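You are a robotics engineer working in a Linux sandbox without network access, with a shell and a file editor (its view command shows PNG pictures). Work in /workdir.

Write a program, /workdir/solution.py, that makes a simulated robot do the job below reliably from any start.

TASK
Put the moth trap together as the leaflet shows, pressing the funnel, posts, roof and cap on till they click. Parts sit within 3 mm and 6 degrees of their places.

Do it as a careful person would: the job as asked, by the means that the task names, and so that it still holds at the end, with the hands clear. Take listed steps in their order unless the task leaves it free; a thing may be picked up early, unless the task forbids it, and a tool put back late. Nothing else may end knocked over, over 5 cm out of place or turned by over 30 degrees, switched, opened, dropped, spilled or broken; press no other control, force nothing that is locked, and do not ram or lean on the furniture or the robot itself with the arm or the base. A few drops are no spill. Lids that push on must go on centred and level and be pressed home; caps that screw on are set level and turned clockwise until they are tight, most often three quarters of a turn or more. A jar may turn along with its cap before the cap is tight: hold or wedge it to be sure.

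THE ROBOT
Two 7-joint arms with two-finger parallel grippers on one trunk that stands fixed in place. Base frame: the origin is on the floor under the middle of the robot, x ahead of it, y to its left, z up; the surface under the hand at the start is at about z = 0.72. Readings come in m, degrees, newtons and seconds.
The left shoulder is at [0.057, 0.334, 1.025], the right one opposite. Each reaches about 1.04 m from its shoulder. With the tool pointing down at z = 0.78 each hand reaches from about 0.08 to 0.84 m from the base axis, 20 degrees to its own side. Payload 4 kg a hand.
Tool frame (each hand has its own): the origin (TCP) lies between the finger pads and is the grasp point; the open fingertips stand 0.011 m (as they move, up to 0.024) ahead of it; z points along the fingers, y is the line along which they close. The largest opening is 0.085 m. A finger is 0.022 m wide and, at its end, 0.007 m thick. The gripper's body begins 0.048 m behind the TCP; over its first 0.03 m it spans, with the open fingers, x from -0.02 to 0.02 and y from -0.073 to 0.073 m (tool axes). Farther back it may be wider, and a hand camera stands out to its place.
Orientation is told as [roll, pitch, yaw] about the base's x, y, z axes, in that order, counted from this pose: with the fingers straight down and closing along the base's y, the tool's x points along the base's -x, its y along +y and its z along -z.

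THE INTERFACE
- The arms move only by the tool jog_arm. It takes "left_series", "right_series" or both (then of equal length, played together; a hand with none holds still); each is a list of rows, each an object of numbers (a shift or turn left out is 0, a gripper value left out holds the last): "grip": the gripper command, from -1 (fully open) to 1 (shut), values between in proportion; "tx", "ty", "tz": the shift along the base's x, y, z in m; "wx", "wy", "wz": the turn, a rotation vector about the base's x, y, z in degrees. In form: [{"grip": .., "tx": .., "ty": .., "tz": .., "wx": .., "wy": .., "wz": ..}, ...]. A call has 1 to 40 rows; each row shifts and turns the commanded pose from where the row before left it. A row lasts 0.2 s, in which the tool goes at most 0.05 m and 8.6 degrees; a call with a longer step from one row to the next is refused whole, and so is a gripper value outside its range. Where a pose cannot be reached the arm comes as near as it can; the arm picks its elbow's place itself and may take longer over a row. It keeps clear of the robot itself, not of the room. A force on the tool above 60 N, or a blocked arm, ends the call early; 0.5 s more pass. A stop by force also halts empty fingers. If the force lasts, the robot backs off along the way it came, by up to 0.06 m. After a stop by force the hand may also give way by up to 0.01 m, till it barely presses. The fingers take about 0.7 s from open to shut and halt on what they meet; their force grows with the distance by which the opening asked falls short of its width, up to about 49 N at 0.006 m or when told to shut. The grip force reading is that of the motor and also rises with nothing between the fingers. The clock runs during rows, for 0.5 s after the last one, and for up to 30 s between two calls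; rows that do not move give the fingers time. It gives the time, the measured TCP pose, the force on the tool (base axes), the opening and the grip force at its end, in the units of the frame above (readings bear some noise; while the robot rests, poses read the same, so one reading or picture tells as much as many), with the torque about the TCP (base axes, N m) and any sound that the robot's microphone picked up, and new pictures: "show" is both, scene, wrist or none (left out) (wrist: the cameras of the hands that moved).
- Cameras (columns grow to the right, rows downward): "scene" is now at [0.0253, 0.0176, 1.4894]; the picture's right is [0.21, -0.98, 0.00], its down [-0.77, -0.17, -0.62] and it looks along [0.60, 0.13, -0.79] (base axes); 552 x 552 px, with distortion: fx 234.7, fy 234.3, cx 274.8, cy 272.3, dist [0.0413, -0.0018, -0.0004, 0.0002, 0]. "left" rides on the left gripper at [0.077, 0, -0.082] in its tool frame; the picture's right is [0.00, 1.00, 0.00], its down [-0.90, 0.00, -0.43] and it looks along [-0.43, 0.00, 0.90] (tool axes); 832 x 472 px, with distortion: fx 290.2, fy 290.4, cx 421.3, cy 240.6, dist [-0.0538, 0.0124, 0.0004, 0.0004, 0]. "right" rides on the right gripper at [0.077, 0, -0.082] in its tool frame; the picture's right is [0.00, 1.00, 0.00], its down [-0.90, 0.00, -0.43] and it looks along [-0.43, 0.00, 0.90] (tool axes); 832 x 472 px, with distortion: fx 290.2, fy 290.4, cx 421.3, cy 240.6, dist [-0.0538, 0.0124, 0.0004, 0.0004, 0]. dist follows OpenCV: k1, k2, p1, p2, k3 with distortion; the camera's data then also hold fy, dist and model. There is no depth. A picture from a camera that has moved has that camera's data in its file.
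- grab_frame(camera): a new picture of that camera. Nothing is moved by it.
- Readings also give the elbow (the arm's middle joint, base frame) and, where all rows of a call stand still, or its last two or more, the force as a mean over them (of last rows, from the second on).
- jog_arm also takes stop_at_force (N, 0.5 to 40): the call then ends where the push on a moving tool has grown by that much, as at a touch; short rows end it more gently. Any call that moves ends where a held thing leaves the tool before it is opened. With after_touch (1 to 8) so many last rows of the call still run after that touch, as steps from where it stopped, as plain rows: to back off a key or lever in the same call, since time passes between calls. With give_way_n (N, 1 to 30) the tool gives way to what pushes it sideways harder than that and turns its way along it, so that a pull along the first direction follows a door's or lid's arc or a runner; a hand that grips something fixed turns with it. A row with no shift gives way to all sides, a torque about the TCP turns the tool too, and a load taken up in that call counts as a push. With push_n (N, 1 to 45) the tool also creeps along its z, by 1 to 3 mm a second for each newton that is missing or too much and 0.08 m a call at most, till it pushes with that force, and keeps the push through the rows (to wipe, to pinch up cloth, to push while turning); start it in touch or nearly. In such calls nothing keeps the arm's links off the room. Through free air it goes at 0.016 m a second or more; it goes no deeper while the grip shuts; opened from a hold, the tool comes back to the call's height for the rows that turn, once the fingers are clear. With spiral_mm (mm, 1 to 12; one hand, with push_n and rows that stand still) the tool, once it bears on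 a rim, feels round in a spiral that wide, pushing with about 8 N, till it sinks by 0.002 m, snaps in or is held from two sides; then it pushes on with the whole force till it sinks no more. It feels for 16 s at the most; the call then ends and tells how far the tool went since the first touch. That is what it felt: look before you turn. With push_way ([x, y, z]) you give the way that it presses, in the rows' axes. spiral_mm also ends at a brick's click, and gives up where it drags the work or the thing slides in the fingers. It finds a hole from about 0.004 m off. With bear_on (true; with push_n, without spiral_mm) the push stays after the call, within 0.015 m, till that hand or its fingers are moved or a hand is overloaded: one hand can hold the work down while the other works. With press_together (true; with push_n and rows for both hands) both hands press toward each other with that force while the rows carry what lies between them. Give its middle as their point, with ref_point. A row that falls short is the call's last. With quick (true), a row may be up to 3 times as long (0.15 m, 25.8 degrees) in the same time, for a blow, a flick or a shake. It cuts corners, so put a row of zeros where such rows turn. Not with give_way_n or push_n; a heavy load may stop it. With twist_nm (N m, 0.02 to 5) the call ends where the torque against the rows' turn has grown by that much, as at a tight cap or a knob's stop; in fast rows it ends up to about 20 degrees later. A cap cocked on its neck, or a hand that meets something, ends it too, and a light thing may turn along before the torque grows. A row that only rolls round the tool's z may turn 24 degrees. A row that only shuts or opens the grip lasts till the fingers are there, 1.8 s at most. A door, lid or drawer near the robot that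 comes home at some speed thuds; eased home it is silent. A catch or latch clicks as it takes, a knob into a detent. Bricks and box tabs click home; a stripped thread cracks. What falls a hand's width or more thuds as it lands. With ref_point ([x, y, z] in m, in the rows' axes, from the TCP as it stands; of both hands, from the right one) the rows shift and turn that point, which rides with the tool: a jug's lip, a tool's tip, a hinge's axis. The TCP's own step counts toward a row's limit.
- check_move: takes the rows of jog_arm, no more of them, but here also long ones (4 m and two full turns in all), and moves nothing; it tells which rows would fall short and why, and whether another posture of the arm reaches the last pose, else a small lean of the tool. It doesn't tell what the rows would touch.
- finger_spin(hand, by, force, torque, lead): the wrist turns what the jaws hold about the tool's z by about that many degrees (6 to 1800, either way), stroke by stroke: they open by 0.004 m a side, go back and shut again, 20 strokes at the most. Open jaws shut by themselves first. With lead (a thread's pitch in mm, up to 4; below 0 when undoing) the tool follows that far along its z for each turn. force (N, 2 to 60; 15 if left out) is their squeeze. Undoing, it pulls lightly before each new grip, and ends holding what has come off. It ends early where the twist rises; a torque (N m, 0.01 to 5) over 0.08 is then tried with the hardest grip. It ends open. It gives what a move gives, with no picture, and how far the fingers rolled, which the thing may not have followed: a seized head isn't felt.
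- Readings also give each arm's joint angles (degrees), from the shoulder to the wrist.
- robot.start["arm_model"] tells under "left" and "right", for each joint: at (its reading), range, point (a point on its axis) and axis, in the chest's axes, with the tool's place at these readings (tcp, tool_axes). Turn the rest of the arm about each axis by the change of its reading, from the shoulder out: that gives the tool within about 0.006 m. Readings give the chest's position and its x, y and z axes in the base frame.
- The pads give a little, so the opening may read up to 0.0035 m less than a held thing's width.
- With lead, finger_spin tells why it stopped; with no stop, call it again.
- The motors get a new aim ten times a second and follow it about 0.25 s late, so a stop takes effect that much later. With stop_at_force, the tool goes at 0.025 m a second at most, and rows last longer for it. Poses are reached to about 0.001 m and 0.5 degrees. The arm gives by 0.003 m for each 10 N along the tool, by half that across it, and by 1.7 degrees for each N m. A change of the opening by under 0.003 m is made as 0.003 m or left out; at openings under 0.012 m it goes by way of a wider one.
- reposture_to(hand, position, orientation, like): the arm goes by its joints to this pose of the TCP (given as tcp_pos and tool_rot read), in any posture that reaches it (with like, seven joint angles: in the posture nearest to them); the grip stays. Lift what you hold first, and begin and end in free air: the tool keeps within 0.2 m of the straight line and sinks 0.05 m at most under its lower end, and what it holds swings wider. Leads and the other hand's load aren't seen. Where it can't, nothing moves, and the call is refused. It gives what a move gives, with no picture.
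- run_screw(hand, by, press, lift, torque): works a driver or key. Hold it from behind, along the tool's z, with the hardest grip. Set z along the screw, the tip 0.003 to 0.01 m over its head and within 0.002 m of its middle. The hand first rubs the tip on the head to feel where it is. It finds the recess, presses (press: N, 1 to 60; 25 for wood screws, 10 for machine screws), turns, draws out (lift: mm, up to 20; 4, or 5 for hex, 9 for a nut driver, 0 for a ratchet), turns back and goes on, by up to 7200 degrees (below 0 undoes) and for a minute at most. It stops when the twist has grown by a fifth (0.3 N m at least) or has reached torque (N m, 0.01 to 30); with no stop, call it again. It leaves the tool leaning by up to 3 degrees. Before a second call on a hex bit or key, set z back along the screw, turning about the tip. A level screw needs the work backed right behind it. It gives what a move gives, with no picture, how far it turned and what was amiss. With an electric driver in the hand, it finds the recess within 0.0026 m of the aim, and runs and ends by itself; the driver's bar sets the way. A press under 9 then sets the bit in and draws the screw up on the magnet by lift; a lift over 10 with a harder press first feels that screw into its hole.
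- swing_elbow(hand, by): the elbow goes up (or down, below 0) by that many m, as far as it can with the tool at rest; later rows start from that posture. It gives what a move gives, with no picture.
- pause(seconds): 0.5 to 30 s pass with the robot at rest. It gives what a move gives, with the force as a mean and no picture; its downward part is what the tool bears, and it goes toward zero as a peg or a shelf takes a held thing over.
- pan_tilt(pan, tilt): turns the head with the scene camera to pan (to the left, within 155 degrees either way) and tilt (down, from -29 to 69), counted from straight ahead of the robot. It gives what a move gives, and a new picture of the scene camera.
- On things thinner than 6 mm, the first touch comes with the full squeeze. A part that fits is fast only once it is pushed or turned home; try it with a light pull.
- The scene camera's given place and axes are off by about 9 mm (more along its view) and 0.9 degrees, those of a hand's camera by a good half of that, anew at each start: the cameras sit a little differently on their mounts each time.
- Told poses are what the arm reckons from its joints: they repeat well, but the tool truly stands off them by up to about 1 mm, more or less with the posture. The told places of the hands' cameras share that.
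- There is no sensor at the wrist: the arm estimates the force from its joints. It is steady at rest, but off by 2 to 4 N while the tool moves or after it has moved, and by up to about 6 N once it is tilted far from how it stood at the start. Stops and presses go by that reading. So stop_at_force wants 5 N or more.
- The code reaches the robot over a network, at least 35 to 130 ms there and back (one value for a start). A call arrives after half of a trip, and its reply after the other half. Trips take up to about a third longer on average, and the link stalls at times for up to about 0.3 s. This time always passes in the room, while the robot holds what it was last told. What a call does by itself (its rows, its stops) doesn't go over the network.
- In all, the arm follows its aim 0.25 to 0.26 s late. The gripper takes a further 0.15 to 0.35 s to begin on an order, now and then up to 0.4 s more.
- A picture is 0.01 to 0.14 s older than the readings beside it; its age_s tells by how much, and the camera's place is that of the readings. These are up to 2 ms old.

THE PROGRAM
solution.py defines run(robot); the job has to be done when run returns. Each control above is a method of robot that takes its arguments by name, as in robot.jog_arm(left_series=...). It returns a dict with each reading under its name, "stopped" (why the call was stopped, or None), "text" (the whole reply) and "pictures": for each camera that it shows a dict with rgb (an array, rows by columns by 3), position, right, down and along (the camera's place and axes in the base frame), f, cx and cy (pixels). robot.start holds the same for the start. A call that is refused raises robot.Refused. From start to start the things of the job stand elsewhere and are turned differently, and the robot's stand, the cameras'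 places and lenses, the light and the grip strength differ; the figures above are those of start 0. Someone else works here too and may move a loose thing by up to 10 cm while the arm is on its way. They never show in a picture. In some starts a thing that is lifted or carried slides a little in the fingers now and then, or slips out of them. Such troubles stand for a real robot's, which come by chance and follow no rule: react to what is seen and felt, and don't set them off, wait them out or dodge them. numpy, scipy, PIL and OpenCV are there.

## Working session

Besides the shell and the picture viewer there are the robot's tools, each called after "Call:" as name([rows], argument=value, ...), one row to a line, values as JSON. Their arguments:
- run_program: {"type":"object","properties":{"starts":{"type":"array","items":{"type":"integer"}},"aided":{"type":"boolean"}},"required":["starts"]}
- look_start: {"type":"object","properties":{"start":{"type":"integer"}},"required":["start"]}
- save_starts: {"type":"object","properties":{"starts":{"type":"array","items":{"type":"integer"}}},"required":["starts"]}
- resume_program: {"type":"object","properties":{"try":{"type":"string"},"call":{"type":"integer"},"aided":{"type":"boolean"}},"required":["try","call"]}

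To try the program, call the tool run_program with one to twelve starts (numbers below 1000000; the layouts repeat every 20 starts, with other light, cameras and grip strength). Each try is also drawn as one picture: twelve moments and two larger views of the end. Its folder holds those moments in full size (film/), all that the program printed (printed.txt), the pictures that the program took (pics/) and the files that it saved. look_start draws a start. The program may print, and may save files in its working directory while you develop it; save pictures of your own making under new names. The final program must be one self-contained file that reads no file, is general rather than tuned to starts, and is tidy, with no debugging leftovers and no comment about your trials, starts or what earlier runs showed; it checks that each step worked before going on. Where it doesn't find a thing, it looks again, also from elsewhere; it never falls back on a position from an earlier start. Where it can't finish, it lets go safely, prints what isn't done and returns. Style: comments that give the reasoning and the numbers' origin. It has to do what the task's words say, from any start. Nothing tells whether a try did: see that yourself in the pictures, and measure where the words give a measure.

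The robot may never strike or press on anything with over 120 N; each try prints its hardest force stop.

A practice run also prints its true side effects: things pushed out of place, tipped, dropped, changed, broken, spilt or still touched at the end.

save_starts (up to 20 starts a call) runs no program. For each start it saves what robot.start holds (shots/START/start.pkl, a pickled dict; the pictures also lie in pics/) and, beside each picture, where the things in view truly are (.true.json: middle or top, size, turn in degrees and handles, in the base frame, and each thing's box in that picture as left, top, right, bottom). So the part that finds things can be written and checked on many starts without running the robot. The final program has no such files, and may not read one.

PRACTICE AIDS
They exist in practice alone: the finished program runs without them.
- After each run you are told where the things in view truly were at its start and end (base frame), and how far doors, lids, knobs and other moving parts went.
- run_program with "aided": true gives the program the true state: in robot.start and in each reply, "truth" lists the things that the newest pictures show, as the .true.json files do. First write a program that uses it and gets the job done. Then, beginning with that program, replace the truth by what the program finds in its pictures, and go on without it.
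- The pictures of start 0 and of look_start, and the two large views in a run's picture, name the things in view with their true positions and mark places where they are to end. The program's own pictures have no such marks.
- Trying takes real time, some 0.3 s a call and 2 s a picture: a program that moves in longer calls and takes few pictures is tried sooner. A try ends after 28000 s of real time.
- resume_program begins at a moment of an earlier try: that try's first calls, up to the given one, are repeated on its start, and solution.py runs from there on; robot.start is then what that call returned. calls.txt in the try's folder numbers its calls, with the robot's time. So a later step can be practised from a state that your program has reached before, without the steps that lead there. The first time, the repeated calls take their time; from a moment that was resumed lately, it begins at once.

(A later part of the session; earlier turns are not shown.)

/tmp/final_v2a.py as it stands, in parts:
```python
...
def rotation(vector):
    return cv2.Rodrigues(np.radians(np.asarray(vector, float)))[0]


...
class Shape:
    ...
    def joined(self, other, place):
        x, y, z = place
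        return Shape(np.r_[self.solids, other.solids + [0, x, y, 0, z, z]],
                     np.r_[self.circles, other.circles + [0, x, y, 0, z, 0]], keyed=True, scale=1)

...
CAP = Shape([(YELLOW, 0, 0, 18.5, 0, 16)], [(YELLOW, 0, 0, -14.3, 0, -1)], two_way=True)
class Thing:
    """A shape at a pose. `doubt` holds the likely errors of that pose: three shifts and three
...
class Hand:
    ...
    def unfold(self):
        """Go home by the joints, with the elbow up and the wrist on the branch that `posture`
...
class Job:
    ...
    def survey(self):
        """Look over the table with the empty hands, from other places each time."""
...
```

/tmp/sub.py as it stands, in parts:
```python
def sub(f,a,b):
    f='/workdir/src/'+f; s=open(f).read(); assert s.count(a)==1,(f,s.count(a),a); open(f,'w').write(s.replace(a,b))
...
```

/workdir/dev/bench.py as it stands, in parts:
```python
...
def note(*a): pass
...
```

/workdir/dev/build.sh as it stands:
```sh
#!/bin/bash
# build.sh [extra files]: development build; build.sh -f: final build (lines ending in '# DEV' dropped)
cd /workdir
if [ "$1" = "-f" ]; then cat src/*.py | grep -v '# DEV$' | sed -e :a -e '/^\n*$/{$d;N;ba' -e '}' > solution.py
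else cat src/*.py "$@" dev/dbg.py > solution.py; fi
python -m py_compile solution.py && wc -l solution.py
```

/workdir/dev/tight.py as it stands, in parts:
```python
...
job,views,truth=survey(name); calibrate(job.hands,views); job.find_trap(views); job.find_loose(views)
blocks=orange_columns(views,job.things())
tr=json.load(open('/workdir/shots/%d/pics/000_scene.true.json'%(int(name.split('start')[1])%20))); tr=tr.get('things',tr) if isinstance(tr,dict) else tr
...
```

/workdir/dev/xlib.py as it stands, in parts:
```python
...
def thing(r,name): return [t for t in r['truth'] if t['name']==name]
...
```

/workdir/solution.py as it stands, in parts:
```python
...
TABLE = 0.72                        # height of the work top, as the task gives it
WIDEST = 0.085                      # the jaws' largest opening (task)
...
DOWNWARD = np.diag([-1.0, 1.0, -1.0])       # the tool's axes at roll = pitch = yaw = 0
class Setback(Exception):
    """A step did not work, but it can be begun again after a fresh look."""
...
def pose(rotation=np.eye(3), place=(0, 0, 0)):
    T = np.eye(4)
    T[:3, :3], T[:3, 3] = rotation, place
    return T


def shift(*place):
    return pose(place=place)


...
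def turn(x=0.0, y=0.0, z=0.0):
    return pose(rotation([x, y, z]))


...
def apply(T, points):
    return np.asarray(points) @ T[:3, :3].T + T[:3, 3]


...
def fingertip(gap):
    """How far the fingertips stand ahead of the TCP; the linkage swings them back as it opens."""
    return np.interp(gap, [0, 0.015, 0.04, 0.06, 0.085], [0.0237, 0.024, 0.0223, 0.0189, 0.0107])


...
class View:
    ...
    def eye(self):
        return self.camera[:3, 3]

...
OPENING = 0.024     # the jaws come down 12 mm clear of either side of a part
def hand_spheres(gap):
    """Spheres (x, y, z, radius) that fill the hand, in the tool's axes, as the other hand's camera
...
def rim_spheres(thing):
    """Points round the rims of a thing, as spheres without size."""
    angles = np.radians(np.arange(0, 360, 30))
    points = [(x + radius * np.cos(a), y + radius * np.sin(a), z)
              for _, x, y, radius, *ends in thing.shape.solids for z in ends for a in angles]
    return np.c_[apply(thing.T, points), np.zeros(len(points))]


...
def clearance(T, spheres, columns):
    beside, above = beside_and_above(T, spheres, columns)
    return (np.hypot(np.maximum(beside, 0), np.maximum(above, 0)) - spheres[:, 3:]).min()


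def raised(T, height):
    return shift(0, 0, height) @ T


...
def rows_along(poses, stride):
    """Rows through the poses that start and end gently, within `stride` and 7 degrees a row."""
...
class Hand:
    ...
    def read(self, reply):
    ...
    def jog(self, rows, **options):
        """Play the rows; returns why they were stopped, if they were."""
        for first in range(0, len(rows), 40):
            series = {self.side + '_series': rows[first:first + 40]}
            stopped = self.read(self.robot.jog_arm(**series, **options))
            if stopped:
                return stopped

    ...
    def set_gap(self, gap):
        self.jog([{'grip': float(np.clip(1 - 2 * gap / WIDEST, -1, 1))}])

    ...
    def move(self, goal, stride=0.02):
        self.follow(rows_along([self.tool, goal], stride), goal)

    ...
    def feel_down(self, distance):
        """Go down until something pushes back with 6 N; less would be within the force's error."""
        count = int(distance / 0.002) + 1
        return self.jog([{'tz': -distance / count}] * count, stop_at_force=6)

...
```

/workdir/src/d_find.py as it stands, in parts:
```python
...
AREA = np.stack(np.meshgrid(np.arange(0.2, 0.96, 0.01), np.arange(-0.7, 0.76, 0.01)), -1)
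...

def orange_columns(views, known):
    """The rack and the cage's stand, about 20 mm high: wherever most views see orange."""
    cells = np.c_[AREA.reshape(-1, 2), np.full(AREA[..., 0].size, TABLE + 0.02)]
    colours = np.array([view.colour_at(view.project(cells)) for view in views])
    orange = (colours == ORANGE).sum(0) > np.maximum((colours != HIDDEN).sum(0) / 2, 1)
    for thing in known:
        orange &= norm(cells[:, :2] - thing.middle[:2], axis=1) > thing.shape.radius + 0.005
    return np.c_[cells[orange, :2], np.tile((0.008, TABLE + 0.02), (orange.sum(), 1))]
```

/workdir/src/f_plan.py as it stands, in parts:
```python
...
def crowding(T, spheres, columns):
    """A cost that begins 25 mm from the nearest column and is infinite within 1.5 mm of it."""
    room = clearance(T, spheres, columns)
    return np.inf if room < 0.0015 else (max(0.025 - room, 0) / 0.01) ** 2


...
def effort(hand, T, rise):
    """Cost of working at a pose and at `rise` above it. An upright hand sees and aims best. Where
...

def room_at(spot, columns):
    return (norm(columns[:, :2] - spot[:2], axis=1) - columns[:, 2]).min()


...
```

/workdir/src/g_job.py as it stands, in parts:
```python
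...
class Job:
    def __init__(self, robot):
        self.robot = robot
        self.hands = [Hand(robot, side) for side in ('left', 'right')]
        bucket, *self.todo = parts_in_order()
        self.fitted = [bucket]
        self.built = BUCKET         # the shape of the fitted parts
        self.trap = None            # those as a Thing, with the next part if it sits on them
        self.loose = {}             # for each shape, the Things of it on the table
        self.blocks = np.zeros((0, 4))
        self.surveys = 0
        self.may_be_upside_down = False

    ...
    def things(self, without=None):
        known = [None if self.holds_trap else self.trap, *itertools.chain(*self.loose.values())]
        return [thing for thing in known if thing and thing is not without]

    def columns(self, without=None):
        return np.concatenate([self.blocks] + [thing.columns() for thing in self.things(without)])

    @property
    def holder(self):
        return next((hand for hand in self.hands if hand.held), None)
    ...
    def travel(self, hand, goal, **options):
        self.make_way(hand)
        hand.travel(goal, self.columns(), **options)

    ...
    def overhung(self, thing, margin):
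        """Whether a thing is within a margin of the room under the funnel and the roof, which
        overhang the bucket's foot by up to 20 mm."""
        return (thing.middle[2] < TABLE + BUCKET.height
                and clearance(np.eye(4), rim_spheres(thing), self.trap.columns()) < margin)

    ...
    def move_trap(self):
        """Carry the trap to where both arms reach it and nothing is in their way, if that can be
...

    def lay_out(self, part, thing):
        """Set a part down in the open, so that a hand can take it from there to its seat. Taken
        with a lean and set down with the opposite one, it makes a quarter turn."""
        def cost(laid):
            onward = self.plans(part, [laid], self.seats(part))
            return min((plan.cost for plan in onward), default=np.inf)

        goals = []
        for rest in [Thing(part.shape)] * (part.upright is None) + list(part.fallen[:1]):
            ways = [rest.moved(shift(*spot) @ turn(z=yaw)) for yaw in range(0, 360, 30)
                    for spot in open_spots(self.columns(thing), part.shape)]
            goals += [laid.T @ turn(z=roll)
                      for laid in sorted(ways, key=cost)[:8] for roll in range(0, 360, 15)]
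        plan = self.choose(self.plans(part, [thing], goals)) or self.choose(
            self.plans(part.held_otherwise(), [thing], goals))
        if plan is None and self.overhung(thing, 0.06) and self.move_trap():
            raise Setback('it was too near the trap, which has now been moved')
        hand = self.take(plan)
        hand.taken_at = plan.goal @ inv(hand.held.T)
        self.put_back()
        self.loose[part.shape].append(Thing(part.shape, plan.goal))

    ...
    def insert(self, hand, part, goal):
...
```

```bash
cd /workdir && cp -r src /tmp/src_v2 && python - <<'E'
exec(open('dev/sub.py').read())
sub('d_find.py', '''def orange_columns(views, known):
    """The rack and the cage's stand, about 20 mm high: wherever most views see orange."""
''', '''def orange_blocks(views, known):
    """The rack and the cage's stand, each as columns 20 mm high: wherever most views see orange."""
''')
sub('d_find.py', '''    return np.c_[cells[orange, :2], np.tile((0.008, TABLE + 0.02), (orange.sum(), 1))]
''', '''    patches, count = label(orange.reshape(AREA.shape[:2]), np.ones((3, 3)))
    return [np.insert(cells[patches.ravel() == k + 1], 2, 0.008, axis=1) for k in range(count)]
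''')
sub('f_plan.py', '''def room_at(spot, columns):
''', '''def block_grips(block, thing):
    """Take a block for a box. Returns the way square off the face at which the thing lies, and
    (tool pose, gap) for grips across the box with the fingertips 8 mm over the table."""
    middle, size, yaw = cv2.minAreaRect(np.float32(block[:, :2]))
    sides = [(shift(*middle, TABLE) @ turn(z=yaw + 90 * k), *np.roll(size, k)) for k in range(4)]
    facing = max(sides, key=lambda side: apply(inv(side[0]), thing.middle)[0] - side[1] / 2)[0]
    return -facing[:3, 0], [
        (box @ shift(along, 0, 0.008 + fingertip(width)) @ pose(DOWNWARD), width + OPENING)
        for box, length, width in sides if width < WIDEST - 0.01
        for along in np.linspace(-1, 1, 7) * max(length / 2 - 0.025, 0)]


def room_at(spot, columns):
''')
sub('g_job.py', '''        self.blocks = np.zeros((0, 4))
''', '''        self.blocks = []            # the rack and the stand
        self.block_moved = False
''')
sub('g_job.py', '''    def columns(self, without=None):
        return np.concatenate([self.blocks] + [thing.columns() for thing in self.things(without)])
''', '''    def columns(self, without=None):
        columns = [thing.columns() for thing in self.things(without)]
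        columns += [block for block in self.blocks if block is not without]
        return np.concatenate([np.zeros((0, 4)), *columns])
''')
sub('g_job.py', 'orange_columns(views', 'orange_blocks(views')
sub('g_job.py', '''    def lay_out(self, part, thing):
''', '''    def move_block(self, thing):
        """A part that has rolled against the rack or the stand leaves no room for a finger. Draw
        that block 30 mm away, once only, as 50 mm are allowed; returns whether it could."""
        near = [block for block in self.blocks
                if clearance(np.eye(4), rim_spheres(thing), block) < 0.02]
        if self.block_moved or not near:
            return False
        block = max(near, key=len)
        way, grips = block_grips(block, thing)
        away = shift(*way * 0.03)
        options = [(effort(hand, tool, 0.08) + crowding(tool, spheres, self.columns(block))
                    + crowding(away @ tool, spheres, self.trap.columns()), hand, tool, gap)
                   for tool, gap in grips for spheres in [hand_spheres(gap)] for hand in self.hands]
        cost, hand, tool, gap = min(options, key=lambda option: option[0], default=[np.inf] * 4)
        note('move block', len(block), cost, way, gap)  # DEV
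        if cost == np.inf:
            return False
        hand.set_gap(gap)
        self.travel(hand, raised(tool, 0.07))
        if hand.feel_down(0.07):
            raise Setback('the fingers met something on their way down')
        hand.set_gap(0)
        note('block gripped', hand.gap, hand.tool[:3, 3])  # DEV
        if hand.gap > 0.03:         # the rack is 44 mm wide and the stand 52 mm
            self.block_moved = True
            hand.jog(rows_along([hand.tool, away @ hand.tool], 0.005), stop_at_force=10)
        hand.set_gap(gap)
        hand.move(raised(hand.tool, 0.07))
        return self.block_moved

    def lay_out(self, part, thing):
''')
sub('g_job.py', '''        if plan is None and self.overhung(thing, 0.06) and self.move_trap():
''', '''        if plan is None and self.move_block(thing):
            raise Setback('it was too near the rack or the stand, which has now been moved')
        if plan is None and self.overhung(thing, 0.06) and self.move_trap():
''')
E
grep -n "orange_columns" dev/*.py src/*.py; awk 'length>100 && !/DEV$/{print FILENAME": "FNR}' src/*.py; dev/build.sh
```

```text
dev/t5.py:21:    print('   ',out.replace('  ',' '),'orange',len(orange_columns(views,known)),'t %.1f'%(time.time()-t0))
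dev/tight.py:7:blocks=orange_columns(views,job.things())
1783 solution.py
```

Call:
run_program(starts=[225])

```text
start 225: the program ran to its end; ended at 596 s after 348 calls; force stops 0; side effects: none; picture: runs/045_start225/film.png
truly, at the start (base frame, m): trap bucket middle [0.586, -0.123, 0.77], turned 94.0 degrees; lure cage middle [0.734, 0.29, 0.756], turned -145.0 degrees; trap funnel middle [0.586, 0.128, 0.754], turned -88.0 degrees; trap post middle [0.416, -0.172, 0.758], turned -112.0 degrees; trap post middle [0.397, -0.218, 0.758], turned -112.0 degrees; trap post middle [0.379, -0.265, 0.758], turned -112.0 degrees; trap roof middle [0.643, -0.424, 0.733], turned -172.0 degrees; cage cap middle [0.368, -0.013, 0.728], turned -2.0 degrees; post rack middle [0.397, -0.218, 0.73], turned -112.0 degrees; cage stand middle [0.54, 0.28, 0.733], turned -90.0 degrees
truly, at the end (base frame, m): trap bucket middle [0.502, -0.042, 0.77], turned 94.0 degrees; lure cage middle [0.502, -0.041, 0.924], turned -149.0 degrees; trap funnel middle [0.502, -0.042, 0.845], turned -74.0 degrees; trap post middle [0.459, -0.001, 0.897], turned -81.0 degrees; trap post middle [0.488, -0.099, 0.897], turned -117.0 degrees; trap roof middle [0.502, -0.042, 0.928], turned -73.0 degrees; cage cap middle [0.502, -0.041, 0.962], turned -16.0 degrees; cage stand middle [0.54, 0.28, 0.733], turned -90.0 degrees; post rack middle [0.397, -0.218, 0.73], turned -112.0 degrees
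roof: it slipped out of the fingers
roof: it slipped out of the fingers
The moth trap is put together.
calls 349 cpu 113
```

```bash
cd /workdir; grep calibrate runs/045_start225/notes.txt; grep -n "found trap" runs/045_start225/notes.txt; awk '$1>=150 && $1<=235' runs/044_start225/calls.txt | cut -c1-60 | awk '{printf "%s | ", $0; if (NR%4==0) print ""}'; cat dev/dbg.py | head -50
```

```text
26 calibrate [0.97, 0.93, 1.0, 0.86, 0.83] [-1.26  3.19 -1.1  -0.32  0.23  0.03] [-3.21 -1.7  -5.46 -0.09  0.06 -0.02]
3:26 found trap [ 587.24 -122.05  719.86] -0.1 0.99 next is on False
80:218 found trap [503.74 -40.48 720.16] 16.06 0.87 next is on False
90:251 found trap [503.45 -40.17 720.25] 16.05 0.88 next is on False
150 255.9 s grab_frame | 151 260.6 s jog_arm | 152 260.7 s grab_frame | 153 263.4 s jog_arm | 
154 263.5 s grab_frame | 155 297.8 s jog_arm | 156 297.9 s check_move | 157 299.3 s jog_arm | 
158 305.1 s jog_arm | 159 305.2 s grab_frame | 160 306.7 s jog_arm | 161 306.8 s grab_frame | 
162 307.7 s jog_arm | 163 308.7 s jog_arm | 164 309.5 s jog_arm | 165 310.3 s jog_arm | 
166 314.9 s jog_arm | 167 316.3 s jog_arm | 168 320.0 s jog_arm | 169 321.8 s jog_arm | 
170 323.6 s jog_arm | 171 323.8 s grab_frame | 172 324.9 s jog_arm | 173 325.0 s grab_frame | 
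174 326.1 s jog_arm | 175 326.9 s jog_arm | 176 327.8 s jog_arm | 177 328.6 s jog_arm | 
178 331.2 s jog_arm | 179 332.6 s jog_arm | 180 334.0 s jog_arm | 181 335.4 s jog_arm | 
182 336.8 s jog_arm | 183 338.2 s jog_arm | 184 339.6 s jog_arm | 185 341.0 s jog_arm | 
186 342.5 s jog_arm | 187 343.9 s jog_arm | 188 344.0 s grab_frame | 189 350.0 s jog_arm | 
190 350.1 s check_move | 191 351.6 s jog_arm | 192 355.8 s jog_arm | 193 355.9 s grab_frame | 
194 357.1 s jog_arm | 195 357.1 s grab_frame | 196 358.4 s jog_arm | 197 359.2 s jog_arm | 
198 360.0 s jog_arm | 199 360.8 s jog_arm | 200 361.6 s jog_arm | 201 369.1 s jog_arm | 
202 370.5 s jog_arm | 203 372.3 s jog_arm | 204 375.6 s jog_arm | 205 376.8 s jog_arm | 
206 378.6 s jog_arm | 207 378.7 s grab_frame | 208 383.4 s jog_arm | 209 386.7 s jog_arm | 
210 387.9 s jog_arm | 211 388.0 s grab_frame | 212 390.5 s jog_arm | 213 390.6 s grab_frame | 
214 395.3 s jog_arm | 215 395.4 s grab_frame | 216 398.1 s jog_arm | 217 398.2 s grab_frame | 
218 403.3 s jog_arm | 219 406.6 s jog_arm | 220 408.2 s jog_arm | 221 408.3 s grab_frame | 
222 410.8 s jog_arm | 223 410.9 s grab_frame | 224 415.6 s jog_arm | 225 415.7 s grab_frame | 
226 418.4 s jog_arm | 227 418.5 s grab_frame | 228 453.5 s jog_arm | 229 457.1 s jog_arm | 
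230 457.2 s grab_frame | 231 459.9 s jog_arm | 232 460.1 s grab_frame | 233 464.7 s jog_arm | 
234 464.9 s grab_frame | 235 467.5 s jog_arm | 

# ---- development wrapper (not part of the final program)
import pickle as _pickle, time as _time, traceback as _tb
np.set_printoptions(suppress=True,linewidth=200)
class _Robot:
    def __init__(s,r): s._r=r; s.start=r.start; s.Refused=r.Refused; s.log=[]; s.n=0; s._keep('start',{},r.start)
    def _keep(s,name,kw,reply):
        d=dict(reply)
        if d.get('pictures'): d['pictures']={c:{k:(cv2.imencode('.png',v)[1] if k=='rgb' else v) for k,v in p.items()} for c,p in d['pictures'].items()}
        s.log.append((name,kw,d))
    def __getattr__(s,name):
        def call(**kw):
            global LAST
            try: reply=getattr(s._r,name)(**kw)
            except s._r.Refused as e: s.log.append((name,kw,{'refused':str(e)})); raise
            s._keep(name,kw,reply); LAST=reply; return reply
        return call
_run=run
def run(robot):
    global ROBOT
    ROBOT=r=_Robot(robot); t=_time.process_time()
    try: _run(r)
    except Exception: print(_tb.format_exc())
    finally:
        _pickle.dump(r.log,open('log.pkl','wb')); open('notes.txt','w').write('\n'.join(NOTES))
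        print('calls',len(r.log),'cpu %.0f'%(_time.process_time()-t))
NOTES=[]
def note(*a): NOTES.append('%d '%len(ROBOT.log)+' '.join(str(np.round(x,2)) if isinstance(x,(float,np.ndarray,np.floating)) else str(x) for x in a))
```

```bash
cd /workdir && cat > dev/x5.py <<'E'


# ---- development only: resume with two posts in
_init=Job.__init__
def _resumed(self,robot):
    robot.start={**robot.pause(seconds=.5),'pictures':{c:robot.grab_frame(camera=c)['pictures'][c] for c in ('left','right')}}
    _init(self,robot)
    for _ in range(3):
        p=self.todo.pop(0); self.built=self.built.joined(p.shape,p.seat); self.fitted.append(p)
    self.trap=Thing(self.built,shift(.503,-.04,TABLE)@turn(z=15)); self.surveys=1
    for h,m in zip(self.hands,[[-1.26,3.19,-1.1,-0.32,0.23,0.03],[-3.21,-1.7,-5.46,-0.09,0.06,-0.02]]):
        h.mount=h.told_mount@pose(rotation(m[3:]),np.array(m[:3])/1000); h.calibrated=True
    self.survey()
Job.__init__=_resumed
E
dev/build.sh dev/x5.py
```

```text
1797 solution.py
```

Call:
resume_program(try="044_start225", call=188)

```text
start 225: the program ran to its end; ended at 1074 s after 332 calls; force stops 0; side effects: none; picture: runs/046_start225/film.png
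truly, at the start (base frame, m): trap bucket middle [0.586, -0.123, 0.77], turned 94.0 degrees; lure cage middle [0.734, 0.29, 0.756], turned -145.0 degrees; trap funnel middle [0.586, 0.128, 0.754], turned -88.0 degrees; trap post middle [0.416, -0.172, 0.758], turned -112.0 degrees; trap post middle [0.397, -0.218, 0.758], turned -112.0 degrees; trap post middle [0.379, -0.265, 0.758], turned -112.0 degrees; trap roof middle [0.643, -0.424, 0.733], turned -172.0 degrees; cage cap middle [0.368, -0.013, 0.728], turned -2.0 degrees; post rack middle [0.397, -0.218, 0.73], turned -112.0 degrees; cage stand middle [0.54, 0.28, 0.733], turned -90.0 degrees
truly, at the end (base frame, m): trap bucket middle [0.499, -0.046, 0.77], turned 94.0 degrees; lure cage middle [0.499, -0.046, 0.924], turned -151.0 degrees; trap funnel middle [0.499, -0.046, 0.845], turned -74.0 degrees; trap post middle [0.456, -0.005, 0.897], turned -81.0 degrees; trap post middle [0.485, -0.103, 0.897], turned 107.0 degrees; trap roof middle [0.499, -0.046, 0.928], turned -74.0 degrees; cage cap middle [0.499, -0.046, 0.962], turned -16.0 degrees; cage stand middle [0.54, 0.28, 0.733], turned -90.0 degrees; post rack middle [0.372, -0.209, 0.73], turned -111.0 degrees
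post 3: it was too near the rack or the stand, which has now been moved
post 3: it did not click
post 3: it is not where it was
post 3: the trap is not where it was
The moth trap is put together.
calls 333 cpu 197
```

```bash
cd /workdir; grep -v "found [rlc]" runs/046_start225/notes.txt | cut -c1-190 | head -90
```

```text
23 sits 13.6 1.45 0.09 15 clicked False
23 found trap [499.4  -42.28 719.72] 15.7 0.86 next is on False
23 found post 3 [ 455.66 -198.32  726.93    0.      0.85  244.43    0.  ]
25 move block 74 0.15 [-0.94  0.35 -0.  ] 0.07
29 block gripped 0.04 [ 0.38 -0.26  0.75]
32 SETBACK post 3 it was too near the rack or the stand, which has now been moved
51 sits 11.3 1.06 0.01 3 clicked False
51 found trap [499.07 -42.42 720.11] 15.69 0.9 next is on False
51 found post 3 [ 455.2  -197.23  726.91    0.      0.87  380.34    0.  ]
53 plan post 3 left 3.38 [  0.45  -0.19   0.75 102.81   0.1    0.02  -0.  ] [ 0.61  0.14  0.75 90.    0.    0.    0.  ]
56 follow [ 454.97 -196.92  726.58] [-0.23  0.3  -0.34] 0.93 86
58 follow [ 454.88 -196.95  727.11] [-0.09 -0.02  0.54] 0.84 78
65 gripped 12.5 [ 0.75 -0.24 -0.05]
70 plan post 3 left 18.31 [  0.61   0.15   0.75  90.   -45.     0.     0.  ] [  0.46  -0.1    0.92   0.71   0.52 -44.97   0.  ]
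73 follow [609.03 129.93 726.54] [-0.97 -0.07  0.04] 0.83 85
75 follow [608.86 129.76 726.56] [-0.17 -0.17  0.01] 0.83 84
82 gripped 12.5 [ 0.73  0.29 -0.03]
87 measure trap [499.55 -42.97 721.26] [ 0.77 -0.74  1.25] 15.65 0.82 394 held [-0.73  0.49  1.79] [-0.12 -0.38 -0.01] 0.85 60
89 follow [500.07 -42.91 825.04] [0.19 0.19 1.04] 0.81 386
95 down 1.42 [ 0.06 -0.34  1.44] [-1.3, -1.3, 4.1] (0, 0)
98 follow [500.18 -43.29 825.13] [ 0.11 -0.38  1.13] 0.85 433
98 sits 1.35 0.97 0.93 53 clicked False
102 follow [499.93 -41.59 823.76] [-0.25  1.7  -1.36] 0.91 212
105 press 3.0 0.1 [-0.79, 1.13, 5.17] 0
106 press 6.0 0.1 [-0.24, 1.96, 9.94] 0
107 press 9.0 0.2 [-1.1, 1.85, 14.12] 0
108 press 12.0 0.1 [-0.96, 1.99, 16.71] 0
109 press 15.0 0.1 [-1.15, 1.99, 20.34] 0
110 press 18.0 0.2 [-1.78, 2.66, 23.14] 0
111 press 21.0 0.2 [-1.66, 2.81, 26.89] 0
112 press 24.0 0.2 [-2.36, 3.08, 30.71] 0
113 press 27.0 0.0 [-2.42, 2.94, 34.96] 0
114 press 30.0 0.5 [-2.26, 2.39, 38.88] 0
115 press 33.0 0.4 [-2.01, 2.4, 42.6] 0
116 press 34.5 0.4 [-2.44, 2.14, 44.0] 0
117 press 36.0 0.4 [-3.04, 2.28, 46.63] 0
118 press 37.5 0.4 [-2.94, 1.72, 49.21] 0
119 press 39.0 0.4 [-2.29, 1.18, 50.28] 0
120 press 40.5 0.3 [-2.87, 1.61, 52.61] 0
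123 follow [500.28 -41.61 824.  ] [ 0.35 -0.03  0.23] 0.96 233
123 sits 1.7 2.72 1.0 33 clicked False
124 unfold left [-5.8, 10.8, 17.7, 94.3, -3.6, 75.7, 148.8]
126 plan post 3 right 23.63 [  0.48  -0.1    0.91 -13.87 -13.64 -55.31   0.  ] [  0.61   0.12   0.74 -90.    33.    -0.     0.  ]
129 follow [485.57 -99.72 896.85] [-0.61 -0.79 -0.63] 0.49 30
131 follow [ 488.33 -100.18  897.  ] [ 2.76 -0.46  0.15] 0.77 47
138 gripped 12.9 [-0.53 -0.21  0.98]
142 SETBACK post 3 it did not click
143 unfold right [-72.3, 37.9, -91.4, 92.3, 37.7, 88.9, 104.5]
162 sits 13.99 0.66 0.01 2 clicked False
162 found trap [500.52 -42.85 720.07] 16.14 0.91 next is on False
162 found post 3 [607.57 130.75 726.54  -0.     0.84 385.26   0.  ]
164 plan post 3 left 18.4 [  0.61   0.15   0.75  91.13 -45.1   -0.89   0.  ] [  0.47  -0.1    0.92   1.14   0.88 -45.05   0.  ]
167 follow [607.22 131.18 726.53] [-0.35  0.43 -0.01] 0.85 88
169 follow [607.68 133.68 726.44] [ 0.45  2.5  -0.09] 0.06 6
169 SETBACK post 3 it is not where it was
188 sits 13.6 1.55 0.07 12 clicked False
188 found trap [500.07 -42.82 719.93] 16.17 0.85 next is on False
188 found post 3 [610.43 184.05 726.53  -0.     0.86 274.57   0.  ]
190 plan post 3 left 21.1 [  0.61   0.2    0.75 264.86 -44.85   4.04   0.  ] [  0.49  -0.08   0.92  76.14 -43.78  10.72   0.  ]
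194 follow [610.64 180.76 727.02] [ 0.21 -3.29  0.49] 0.96 82
196 follow [610.33 178.04 726.95] [-0.31 -2.72 -0.07] 0.81 50
203 gripped 12.5 [-0.09 -0.22 -0.01]
209 measure trap [500.73 -41.93 719.85] [ 0.75  0.75 -0.15] 15.97 0.98 39 held [ 0.02  0.4  -0.06] [0.19 0.01 0.  ] 0.47 8
209 SETBACK post 3 the trap is not where it was
216 found trap [500.7  -42.49 720.44] 16.13 0.89 next is on False
221 measure trap [499.08 -43.11 719.32] [-1.43 -0.44 -0.68] 15.95 0.9 149 held [-0.2   0.37 -0.38] [0.18 0.08 0.  ] 0.53 9
223 follow [499.29 -43.65 823.67] [ 0.09 -0.64 -0.33] 0.89 148
229 down 1.52 [ 0.13 -0.41  1.67] [-2.3, 1.3, 4.3] (0, 0)
232 follow [499.09 -43.9  823.7 ] [-0.2  -0.25 -0.3 ] 0.82 173
232 sits 1.15 3.71 1.0 40 clicked False
236 follow [501.11 -43.71 824.88] [2.02 0.2  1.18] 0.9 454
239 press 3.0 0.2 [-0.84, -0.69, 5.93] 0
240 press 6.0 0.4 [-1.03, -0.6, 9.51] 0
241 press 9.0 0.8 [-1.0, -0.14, 12.91] 0
242 press 12.0 1.0 [-2.07, 0.6, 16.26] 0
243 press 15.0 1.7 [-2.32, 2.38, 19.71] 1
246 follow [501.1  -43.65 824.67] [-0.    0.06 -0.22] 0.89 453
246 sits 0.93 0.52 1.0 56 clicked True
247 unfold left [3.2, 11.0, 28.5, 94.6, -5.5, 75.6, 151.4]
249 plan roof right 0.22 [   0.64   -0.42    0.75 -127.34    0.5     0.24   -0.  ] [  0.5   -0.04   0.95 -28.86  -0.05   0.07   0.  ]
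252 follow [ 643.89 -423.42  732.89] [ 0.04 -0.19 -0.45] 0.93 252
254 follow [ 644.14 -423.28  732.59] [ 0.25  0.14 -0.3 ] 0.86 203
261 gripped 42.2 [0.11 0.93 0.04]
264 measure trap [500.17 -44.57 720.15] [-0.95 -0.62  0.15] 16.41 0.9 269 held [ 0.21 -0.34  0.4 ] [ 0.02 -0.35  0.37] 0.71 144
271 down 1.24 [0.58 0.23 1.24] [-1.3, -0.6, 0.9] (0, 0)
272 press 3.0 0.4 [-2.09, -0.5, 4.91] 0
273 press 6.0 0.4 [-2.91, -1.84, 8.55] 0
274 press 9.0 0.5 [-3.45, -1.57, 13.08] 0
275 press 12.0 0.4 [-4.3, -2.3, 18.0] 0
276 press 15.0 1.5 [-5.7, -3.85, 21.56] 1
```

View /workdir/runs/046_start225/film.png

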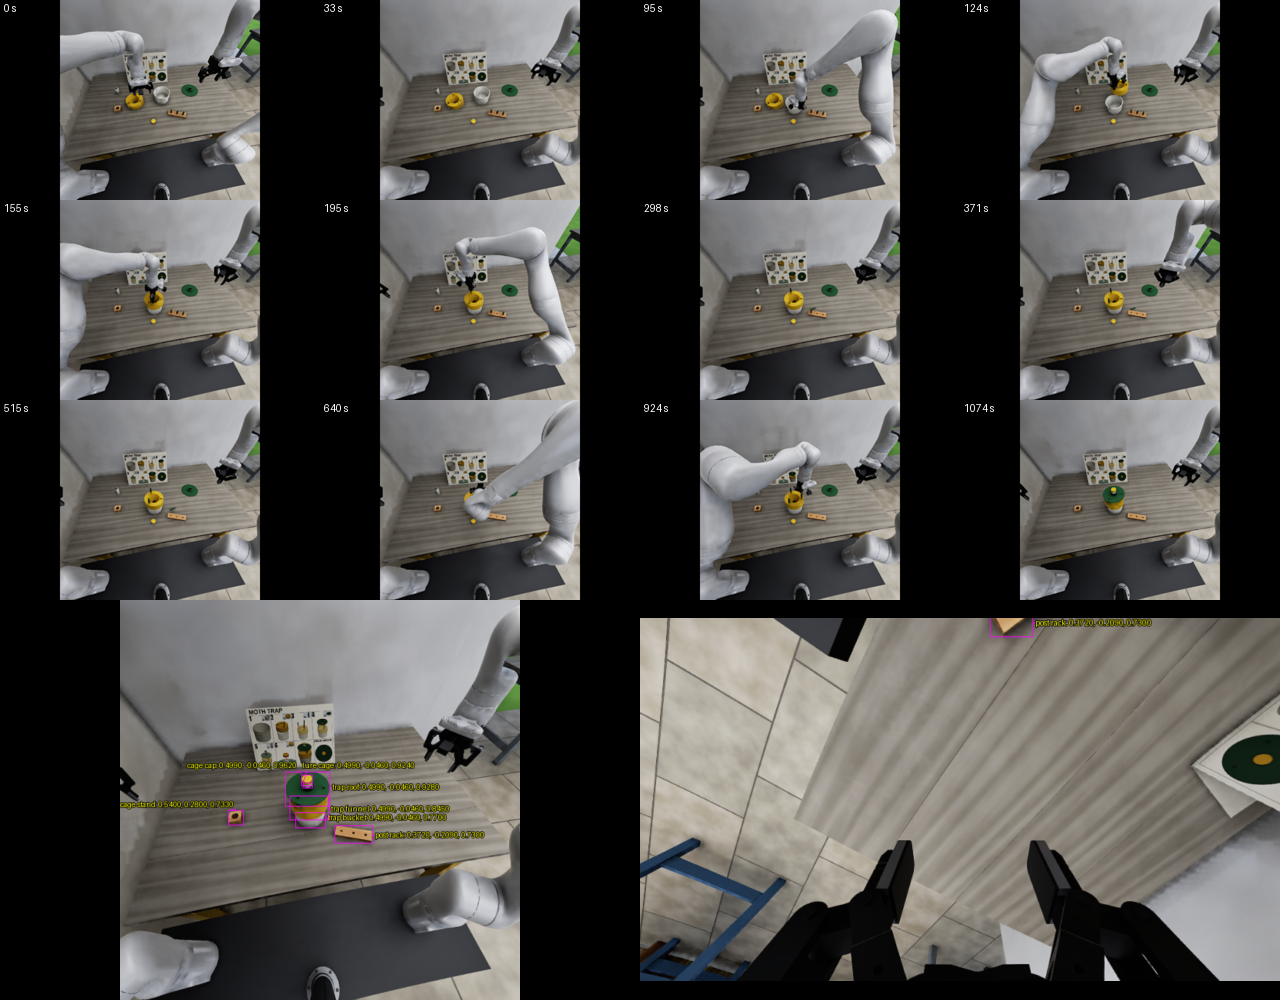

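```bash
cd /workdir && cat > dev/x6.py <<'E'


# ---- development only: move both blocks away from a pretended cap, then stop
def _only_blocks(self):
    for hand in self.hands: hand.unfold()
    self.survey()
    rng=np.random.default_rng(int(self.robot.start['left_tcp_pos'][0]*1e5))
    note('blocks',[len(b) for b in self.blocks])
    for block in sorted(self.blocks,key=len)[-2:]:
        mid=block[:,:2].mean(0); d=rotation([0,0,rng.uniform(0,360)])[:2,0]
        r=next(r for r in np.arange(0,.2,.002) if room_at(mid+r*d,block)>.012)
        cap=Thing(CAP,shift(*(mid+r*d),TABLE)); self.loose[CAP].append(cap); self.block_moved=False
        print('fake cap',np.round(mid+r*d,3),'block',np.round(mid,3),self.move_block(cap)); self.loose[CAP].remove(cap)
Job.assemble=_only_blocks
E
dev/build.sh dev/x6.py
```

```text
1797 solution.py
```

Call:
run_program(starts=[240,241,244,247,250,253], aided=true)

```text
start 240: the program ran to its end; ended at 111 s after 42 calls; force stops 0; side effects: none; picture: runs/047_start240/film.png
truly, at the start (base frame, m): trap bucket middle [0.66, 0.1, 0.77], turned -90.0 degrees; lure cage middle [0.678, 0.452, 0.756], turned -112.0 degrees; trap funnel middle [0.523, 0.3, 0.754], turned -62.0 degrees; trap post middle [0.522, -0.111, 0.758], turned -73.0 degrees; trap post middle [0.536, -0.159, 0.758], turned -73.0 degrees; trap post middle [0.551, -0.207, 0.758], turned -73.0 degrees; trap roof middle [0.742, -0.116, 0.733], turned 173.0 degrees; cage cap middle [0.59, 0.568, 0.728], turned 16.0 degrees; post rack middle [0.536, -0.159, 0.73], turned -73.0 degrees; cage stand middle [0.59, 0.48, 0.733], turned -90.0 degrees
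truly, at the end (base frame, m): trap bucket middle [0.66, 0.1, 0.77], turned -90.0 degrees; lure cage middle [0.678, 0.452, 0.756], turned -112.0 degrees; trap funnel middle [0.523, 0.3, 0.754], turned -62.0 degrees; trap post middle [0.497, -0.12, 0.758], turned -71.0 degrees; trap post middle [0.512, -0.168, 0.758], turned -71.0 degrees; trap post middle [0.529, -0.215, 0.758], turned -76.0 degrees; trap roof middle [0.742, -0.116, 0.733], turned 173.0 degrees; cage cap middle [0.59, 0.568, 0.728], turned 16.0 degrees; cage stand middle [0.56, 0.48, 0.733], turned -90.0 degrees; post rack middle [0.513, -0.167, 0.73], turned -71.0 degrees
fake cap [0.623 0.435] block [0.588 0.473] True
fake cap [ 0.577 -0.149] block [ 0.536 -0.143] True
Not fitted: funnel, post 1, post 2, post 3, roof, lure cage, cap
calls 43 cpu 17

start 241: the program ran to its end; ended at 125 s after 42 calls; force stops 0; side effects: none; picture: runs/047_start241/film.png
truly, at the start (base frame, m): trap bucket middle [0.73, -0.154, 0.77], turned -113.0 degrees; lure cage middle [0.792, 0.211, 0.756], turned 122.0 degrees; trap funnel middle [0.61, 0.067, 0.754], turned -64.0 degrees; trap post middle [0.444, -0.169, 0.758], turned -76.0 degrees; trap post middle [0.456, -0.218, 0.758], turned -76.0 degrees; trap post middle [0.468, -0.266, 0.758], turned -76.0 degrees; trap roof middle [0.649, -0.396, 0.733], turned -155.0 degrees; cage cap middle [0.78, 0.053, 0.728], turned -66.0 degrees; post rack middle [0.456, -0.218, 0.73], turned -76.0 degrees; cage stand middle [0.59, 0.33, 0.733], turned -90.0 degrees
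truly, at the end (base frame, m): trap bucket middle [0.73, -0.154, 0.77], turned -113.0 degrees; lure cage middle [0.792, 0.211, 0.756], turned 122.0 degrees; trap funnel middle [0.61, 0.067, 0.754], turned -64.0 degrees; trap post middle [0.44, -0.14, 0.758], turned -76.0 degrees; trap post middle [0.452, -0.188, 0.758], turned -76.0 degrees; trap post middle [0.464, -0.237, 0.758], turned -76.0 degrees; trap roof middle [0.649, -0.396, 0.733], turned -155.0 degrees; cage cap middle [0.78, 0.053, 0.728], turned -66.0 degrees; cage stand middle [0.595, 0.3, 0.733], turned -90.0 degrees; post rack middle [0.452, -0.188, 0.73], turned -76.0 degrees
fake cap [0.615 0.381] block [0.592 0.33 ] True
fake cap [ 0.478 -0.31 ] block [ 0.456 -0.212] True
Not fitted: funnel, post 1, post 2, post 3, roof, lure cage, cap
calls 43 cpu 19

start 244: the program ran to its end; ended at 84 s after 33 calls; force stops 0; side effects: none; picture: runs/047_start244/film.png
truly, at the start (base frame, m): trap bucket middle [0.693, 0.06, 0.77], turned -173.0 degrees; lure cage middle [0.772, 0.485, 0.756], turned -168.0 degrees; trap funnel middle [0.688, 0.257, 0.754], turned 3.0 degrees; trap post middle [0.647, -0.085, 0.758], turned -106.0 degrees; trap post middle [0.634, -0.133, 0.758], turned -106.0 degrees; trap post middle [0.621, -0.181, 0.758], turned -106.0 degrees; trap roof middle [0.879, -0.245, 0.733], turned 6.0 degrees; cage cap middle [0.585, 0.451, 0.728], turned -155.0 degrees; post rack middle [0.634, -0.133, 0.73], turned -106.0 degrees; cage stand middle [0.69, 0.48, 0.733], turned -90.0 degrees
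truly, at the end (base frame, m): trap bucket middle [0.693, 0.06, 0.77], turned -173.0 degrees; lure cage middle [0.772, 0.485, 0.756], turned -168.0 degrees; trap funnel middle [0.688, 0.257, 0.754], turned 3.0 degrees; trap post middle [0.618, -0.075, 0.758], turned -108.0 degrees; trap post middle [0.602, -0.123, 0.758], turned -108.0 degrees; trap post middle [0.587, -0.17, 0.758], turned -108.0 degrees; trap roof middle [0.879, -0.245, 0.733], turned 6.0 degrees; cage cap middle [0.585, 0.451, 0.728], turned -155.0 degrees; cage stand middle [0.69, 0.48, 0.733], turned -90.0 degrees
fake cap [0.666 0.53 ] block [0.69  0.477] False
fake cap [ 0.69  -0.063] block [ 0.632 -0.126] True
Not fitted: funnel, post 1, post 2, post 3, roof, lure cage, cap
calls 34 cpu 16

start 247: the program ran to its end; ended at 124 s after 42 calls; force stops 0; side effects: none; picture: runs/047_start247/film.png
truly, at the start (base frame, m): trap bucket middle [0.722, 0.054, 0.77], turned 145.0 degrees; lure cage middle [0.74, 0.303, 0.756], turned 128.0 degrees; trap funnel middle [0.445, 0.076, 0.754], turned 50.0 degrees; trap post middle [0.634, -0.3, 0.758], turned -79.0 degrees; trap post middle [0.643, -0.349, 0.758], turned -79.0 degrees; trap post middle [0.653, -0.398, 0.758], turned -79.0 degrees; trap roof middle [0.873, -0.392, 0.733], turned -7.0 degrees; cage cap middle [0.538, 0.317, 0.728], turned -130.0 degrees; post rack middle [0.643, -0.349, 0.73], turned -79.0 degrees
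truly, at the end (base frame, m): trap bucket middle [0.722, 0.054, 0.77], turned 145.0 degrees; lure cage middle [0.74, 0.303, 0.756], turned 128.0 degrees; trap funnel middle [0.445, 0.076, 0.754], turned 50.0 degrees; trap post middle [0.662, -0.293, 0.758], turned -78.0 degrees; trap post middle [0.672, -0.342, 0.758], turned -78.0 degrees; trap post middle [0.683, -0.39, 0.758], turned -78.0 degrees; trap roof middle [0.873, -0.392, 0.733], turned -7.0 degrees; cage cap middle [0.538, 0.317, 0.728], turned -130.0 degrees; cage stand middle [0.64, 0.36, 0.733], turned -90.0 degrees; post rack middle [0.672, -0.342, 0.73], turned -78.0 degrees
fake cap [0.627 0.279] block [0.639 0.329] True
fake cap [ 0.609 -0.379] block [ 0.637 -0.338] True
Not fitted: funnel, post 1, post 2, post 3, roof, lure cage, cap
calls 43 cpu 17

start 250: the program ran to its end; ended at 126 s after 42 calls; force stops 0; side effects: none; picture: runs/047_start250/film.png
truly, at the start (base frame, m): trap bucket middle [0.613, -0.169, 0.77], turned -8.0 degrees; lure cage middle [0.844, 0.338, 0.756], turned 100.0 degrees; trap funnel middle [0.686, 0.153, 0.754], turned 4.0 degrees; trap post middle [0.517, -0.291, 0.758], turned -91.0 degrees; trap post middle [0.516, -0.341, 0.758], turned -91.0 degrees; trap post middle [0.515, -0.391, 0.758], turned -91.0 degrees; trap roof middle [0.703, -0.427, 0.733], turned -129.0 degrees; cage cap middle [0.653, -0.018, 0.728], turned 92.0 degrees; post rack middle [0.516, -0.341, 0.73], turned -91.0 degrees
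truly, at the end (base frame, m): trap bucket middle [0.613, -0.169, 0.77], turned -8.0 degrees; lure cage middle [0.844, 0.338, 0.756], turned 100.0 degrees; trap funnel middle [0.686, 0.152, 0.754], turned 4.0 degrees; trap post middle [0.547, -0.293, 0.758], turned -95.0 degrees; trap post middle [0.543, -0.343, 0.758], turned -95.0 degrees; trap post middle [0.54, -0.393, 0.758], turned -94.0 degrees; trap roof middle [0.703, -0.427, 0.733], turned -129.0 degrees; cage cap middle [0.653, -0.018, 0.728], turned 92.0 degrees; post rack middle [0.543, -0.343, 0.73], turned -95.0 degrees; cage stand middle [0.64, 0.25, 0.733], turned -90.0 degrees
fake cap [0.652 0.32 ] block [0.639 0.276] True
fake cap [ 0.473 -0.383] block [ 0.514 -0.332] True
Not fitted: funnel, post 1, post 2, post 3, roof, lure cage, cap
calls 43 cpu 18

start 253: the program ran to its end; ended at 128 s after 42 calls; force stops 0; side effects: none; picture: runs/047_start253/film.png
truly, at the start (base frame, m): trap bucket middle [0.574, -0.082, 0.77], turned 132.0 degrees; lure cage middle [0.761, 0.297, 0.756], turned 155.0 degrees; trap funnel middle [0.596, 0.153, 0.754], turned -96.0 degrees; trap post middle [0.485, -0.294, 0.758], turned -113.0 degrees; trap post middle [0.466, -0.34, 0.758], turned -113.0 degrees; trap post middle [0.446, -0.386, 0.758], turned -113.0 degrees; trap roof middle [0.639, -0.316, 0.733], turned 4.0 degrees; cage cap middle [0.471, 0.297, 0.728], turned 0.0 degrees; post rack middle [0.466, -0.34, 0.73], turned -113.0 degrees; cage stand middle [0.54, 0.28, 0.733], turned -90.0 degrees
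truly, at the end (base frame, m): trap bucket middle [0.574, -0.082, 0.77], turned 132.0 degrees; lure cage middle [0.761, 0.297, 0.756], turned 155.0 degrees; trap funnel middle [0.596, 0.153, 0.754], turned -96.0 degrees; trap post middle [0.456, -0.279, 0.758], turned -116.0 degrees; trap post middle [0.434, -0.323, 0.758], turned -116.0 degrees; trap post middle [0.412, -0.368, 0.758], turned -116.0 degrees; trap roof middle [0.639, -0.316, 0.733], turned 4.0 degrees; cage cap middle [0.471, 0.297, 0.728], turned 0.0 degrees; post rack middle [0.434, -0.323, 0.73], turned -117.0 degrees; cage stand middle [0.545, 0.25, 0.733], turned -90.0 degrees
fake cap [0.511 0.329] block [0.542 0.28 ] True
fake cap [ 0.496 -0.363] block [ 0.468 -0.327] True
Not fitted: funnel, post 1, post 2, post 3, roof, lure cage, cap
calls 43 cpu 19
```

```bash
cd /workdir && dev/build.sh -f && awk 'length>100{print FILENAME": "FNR}' solution.py; grep -c "note(\|DEV" solution.py; python -m pyflakes solution.py 2>&1 | head; cp solution.py /tmp/final_v3.py
```

```text
1736 solution.py
0
python3.13: No module named pyflakes
```

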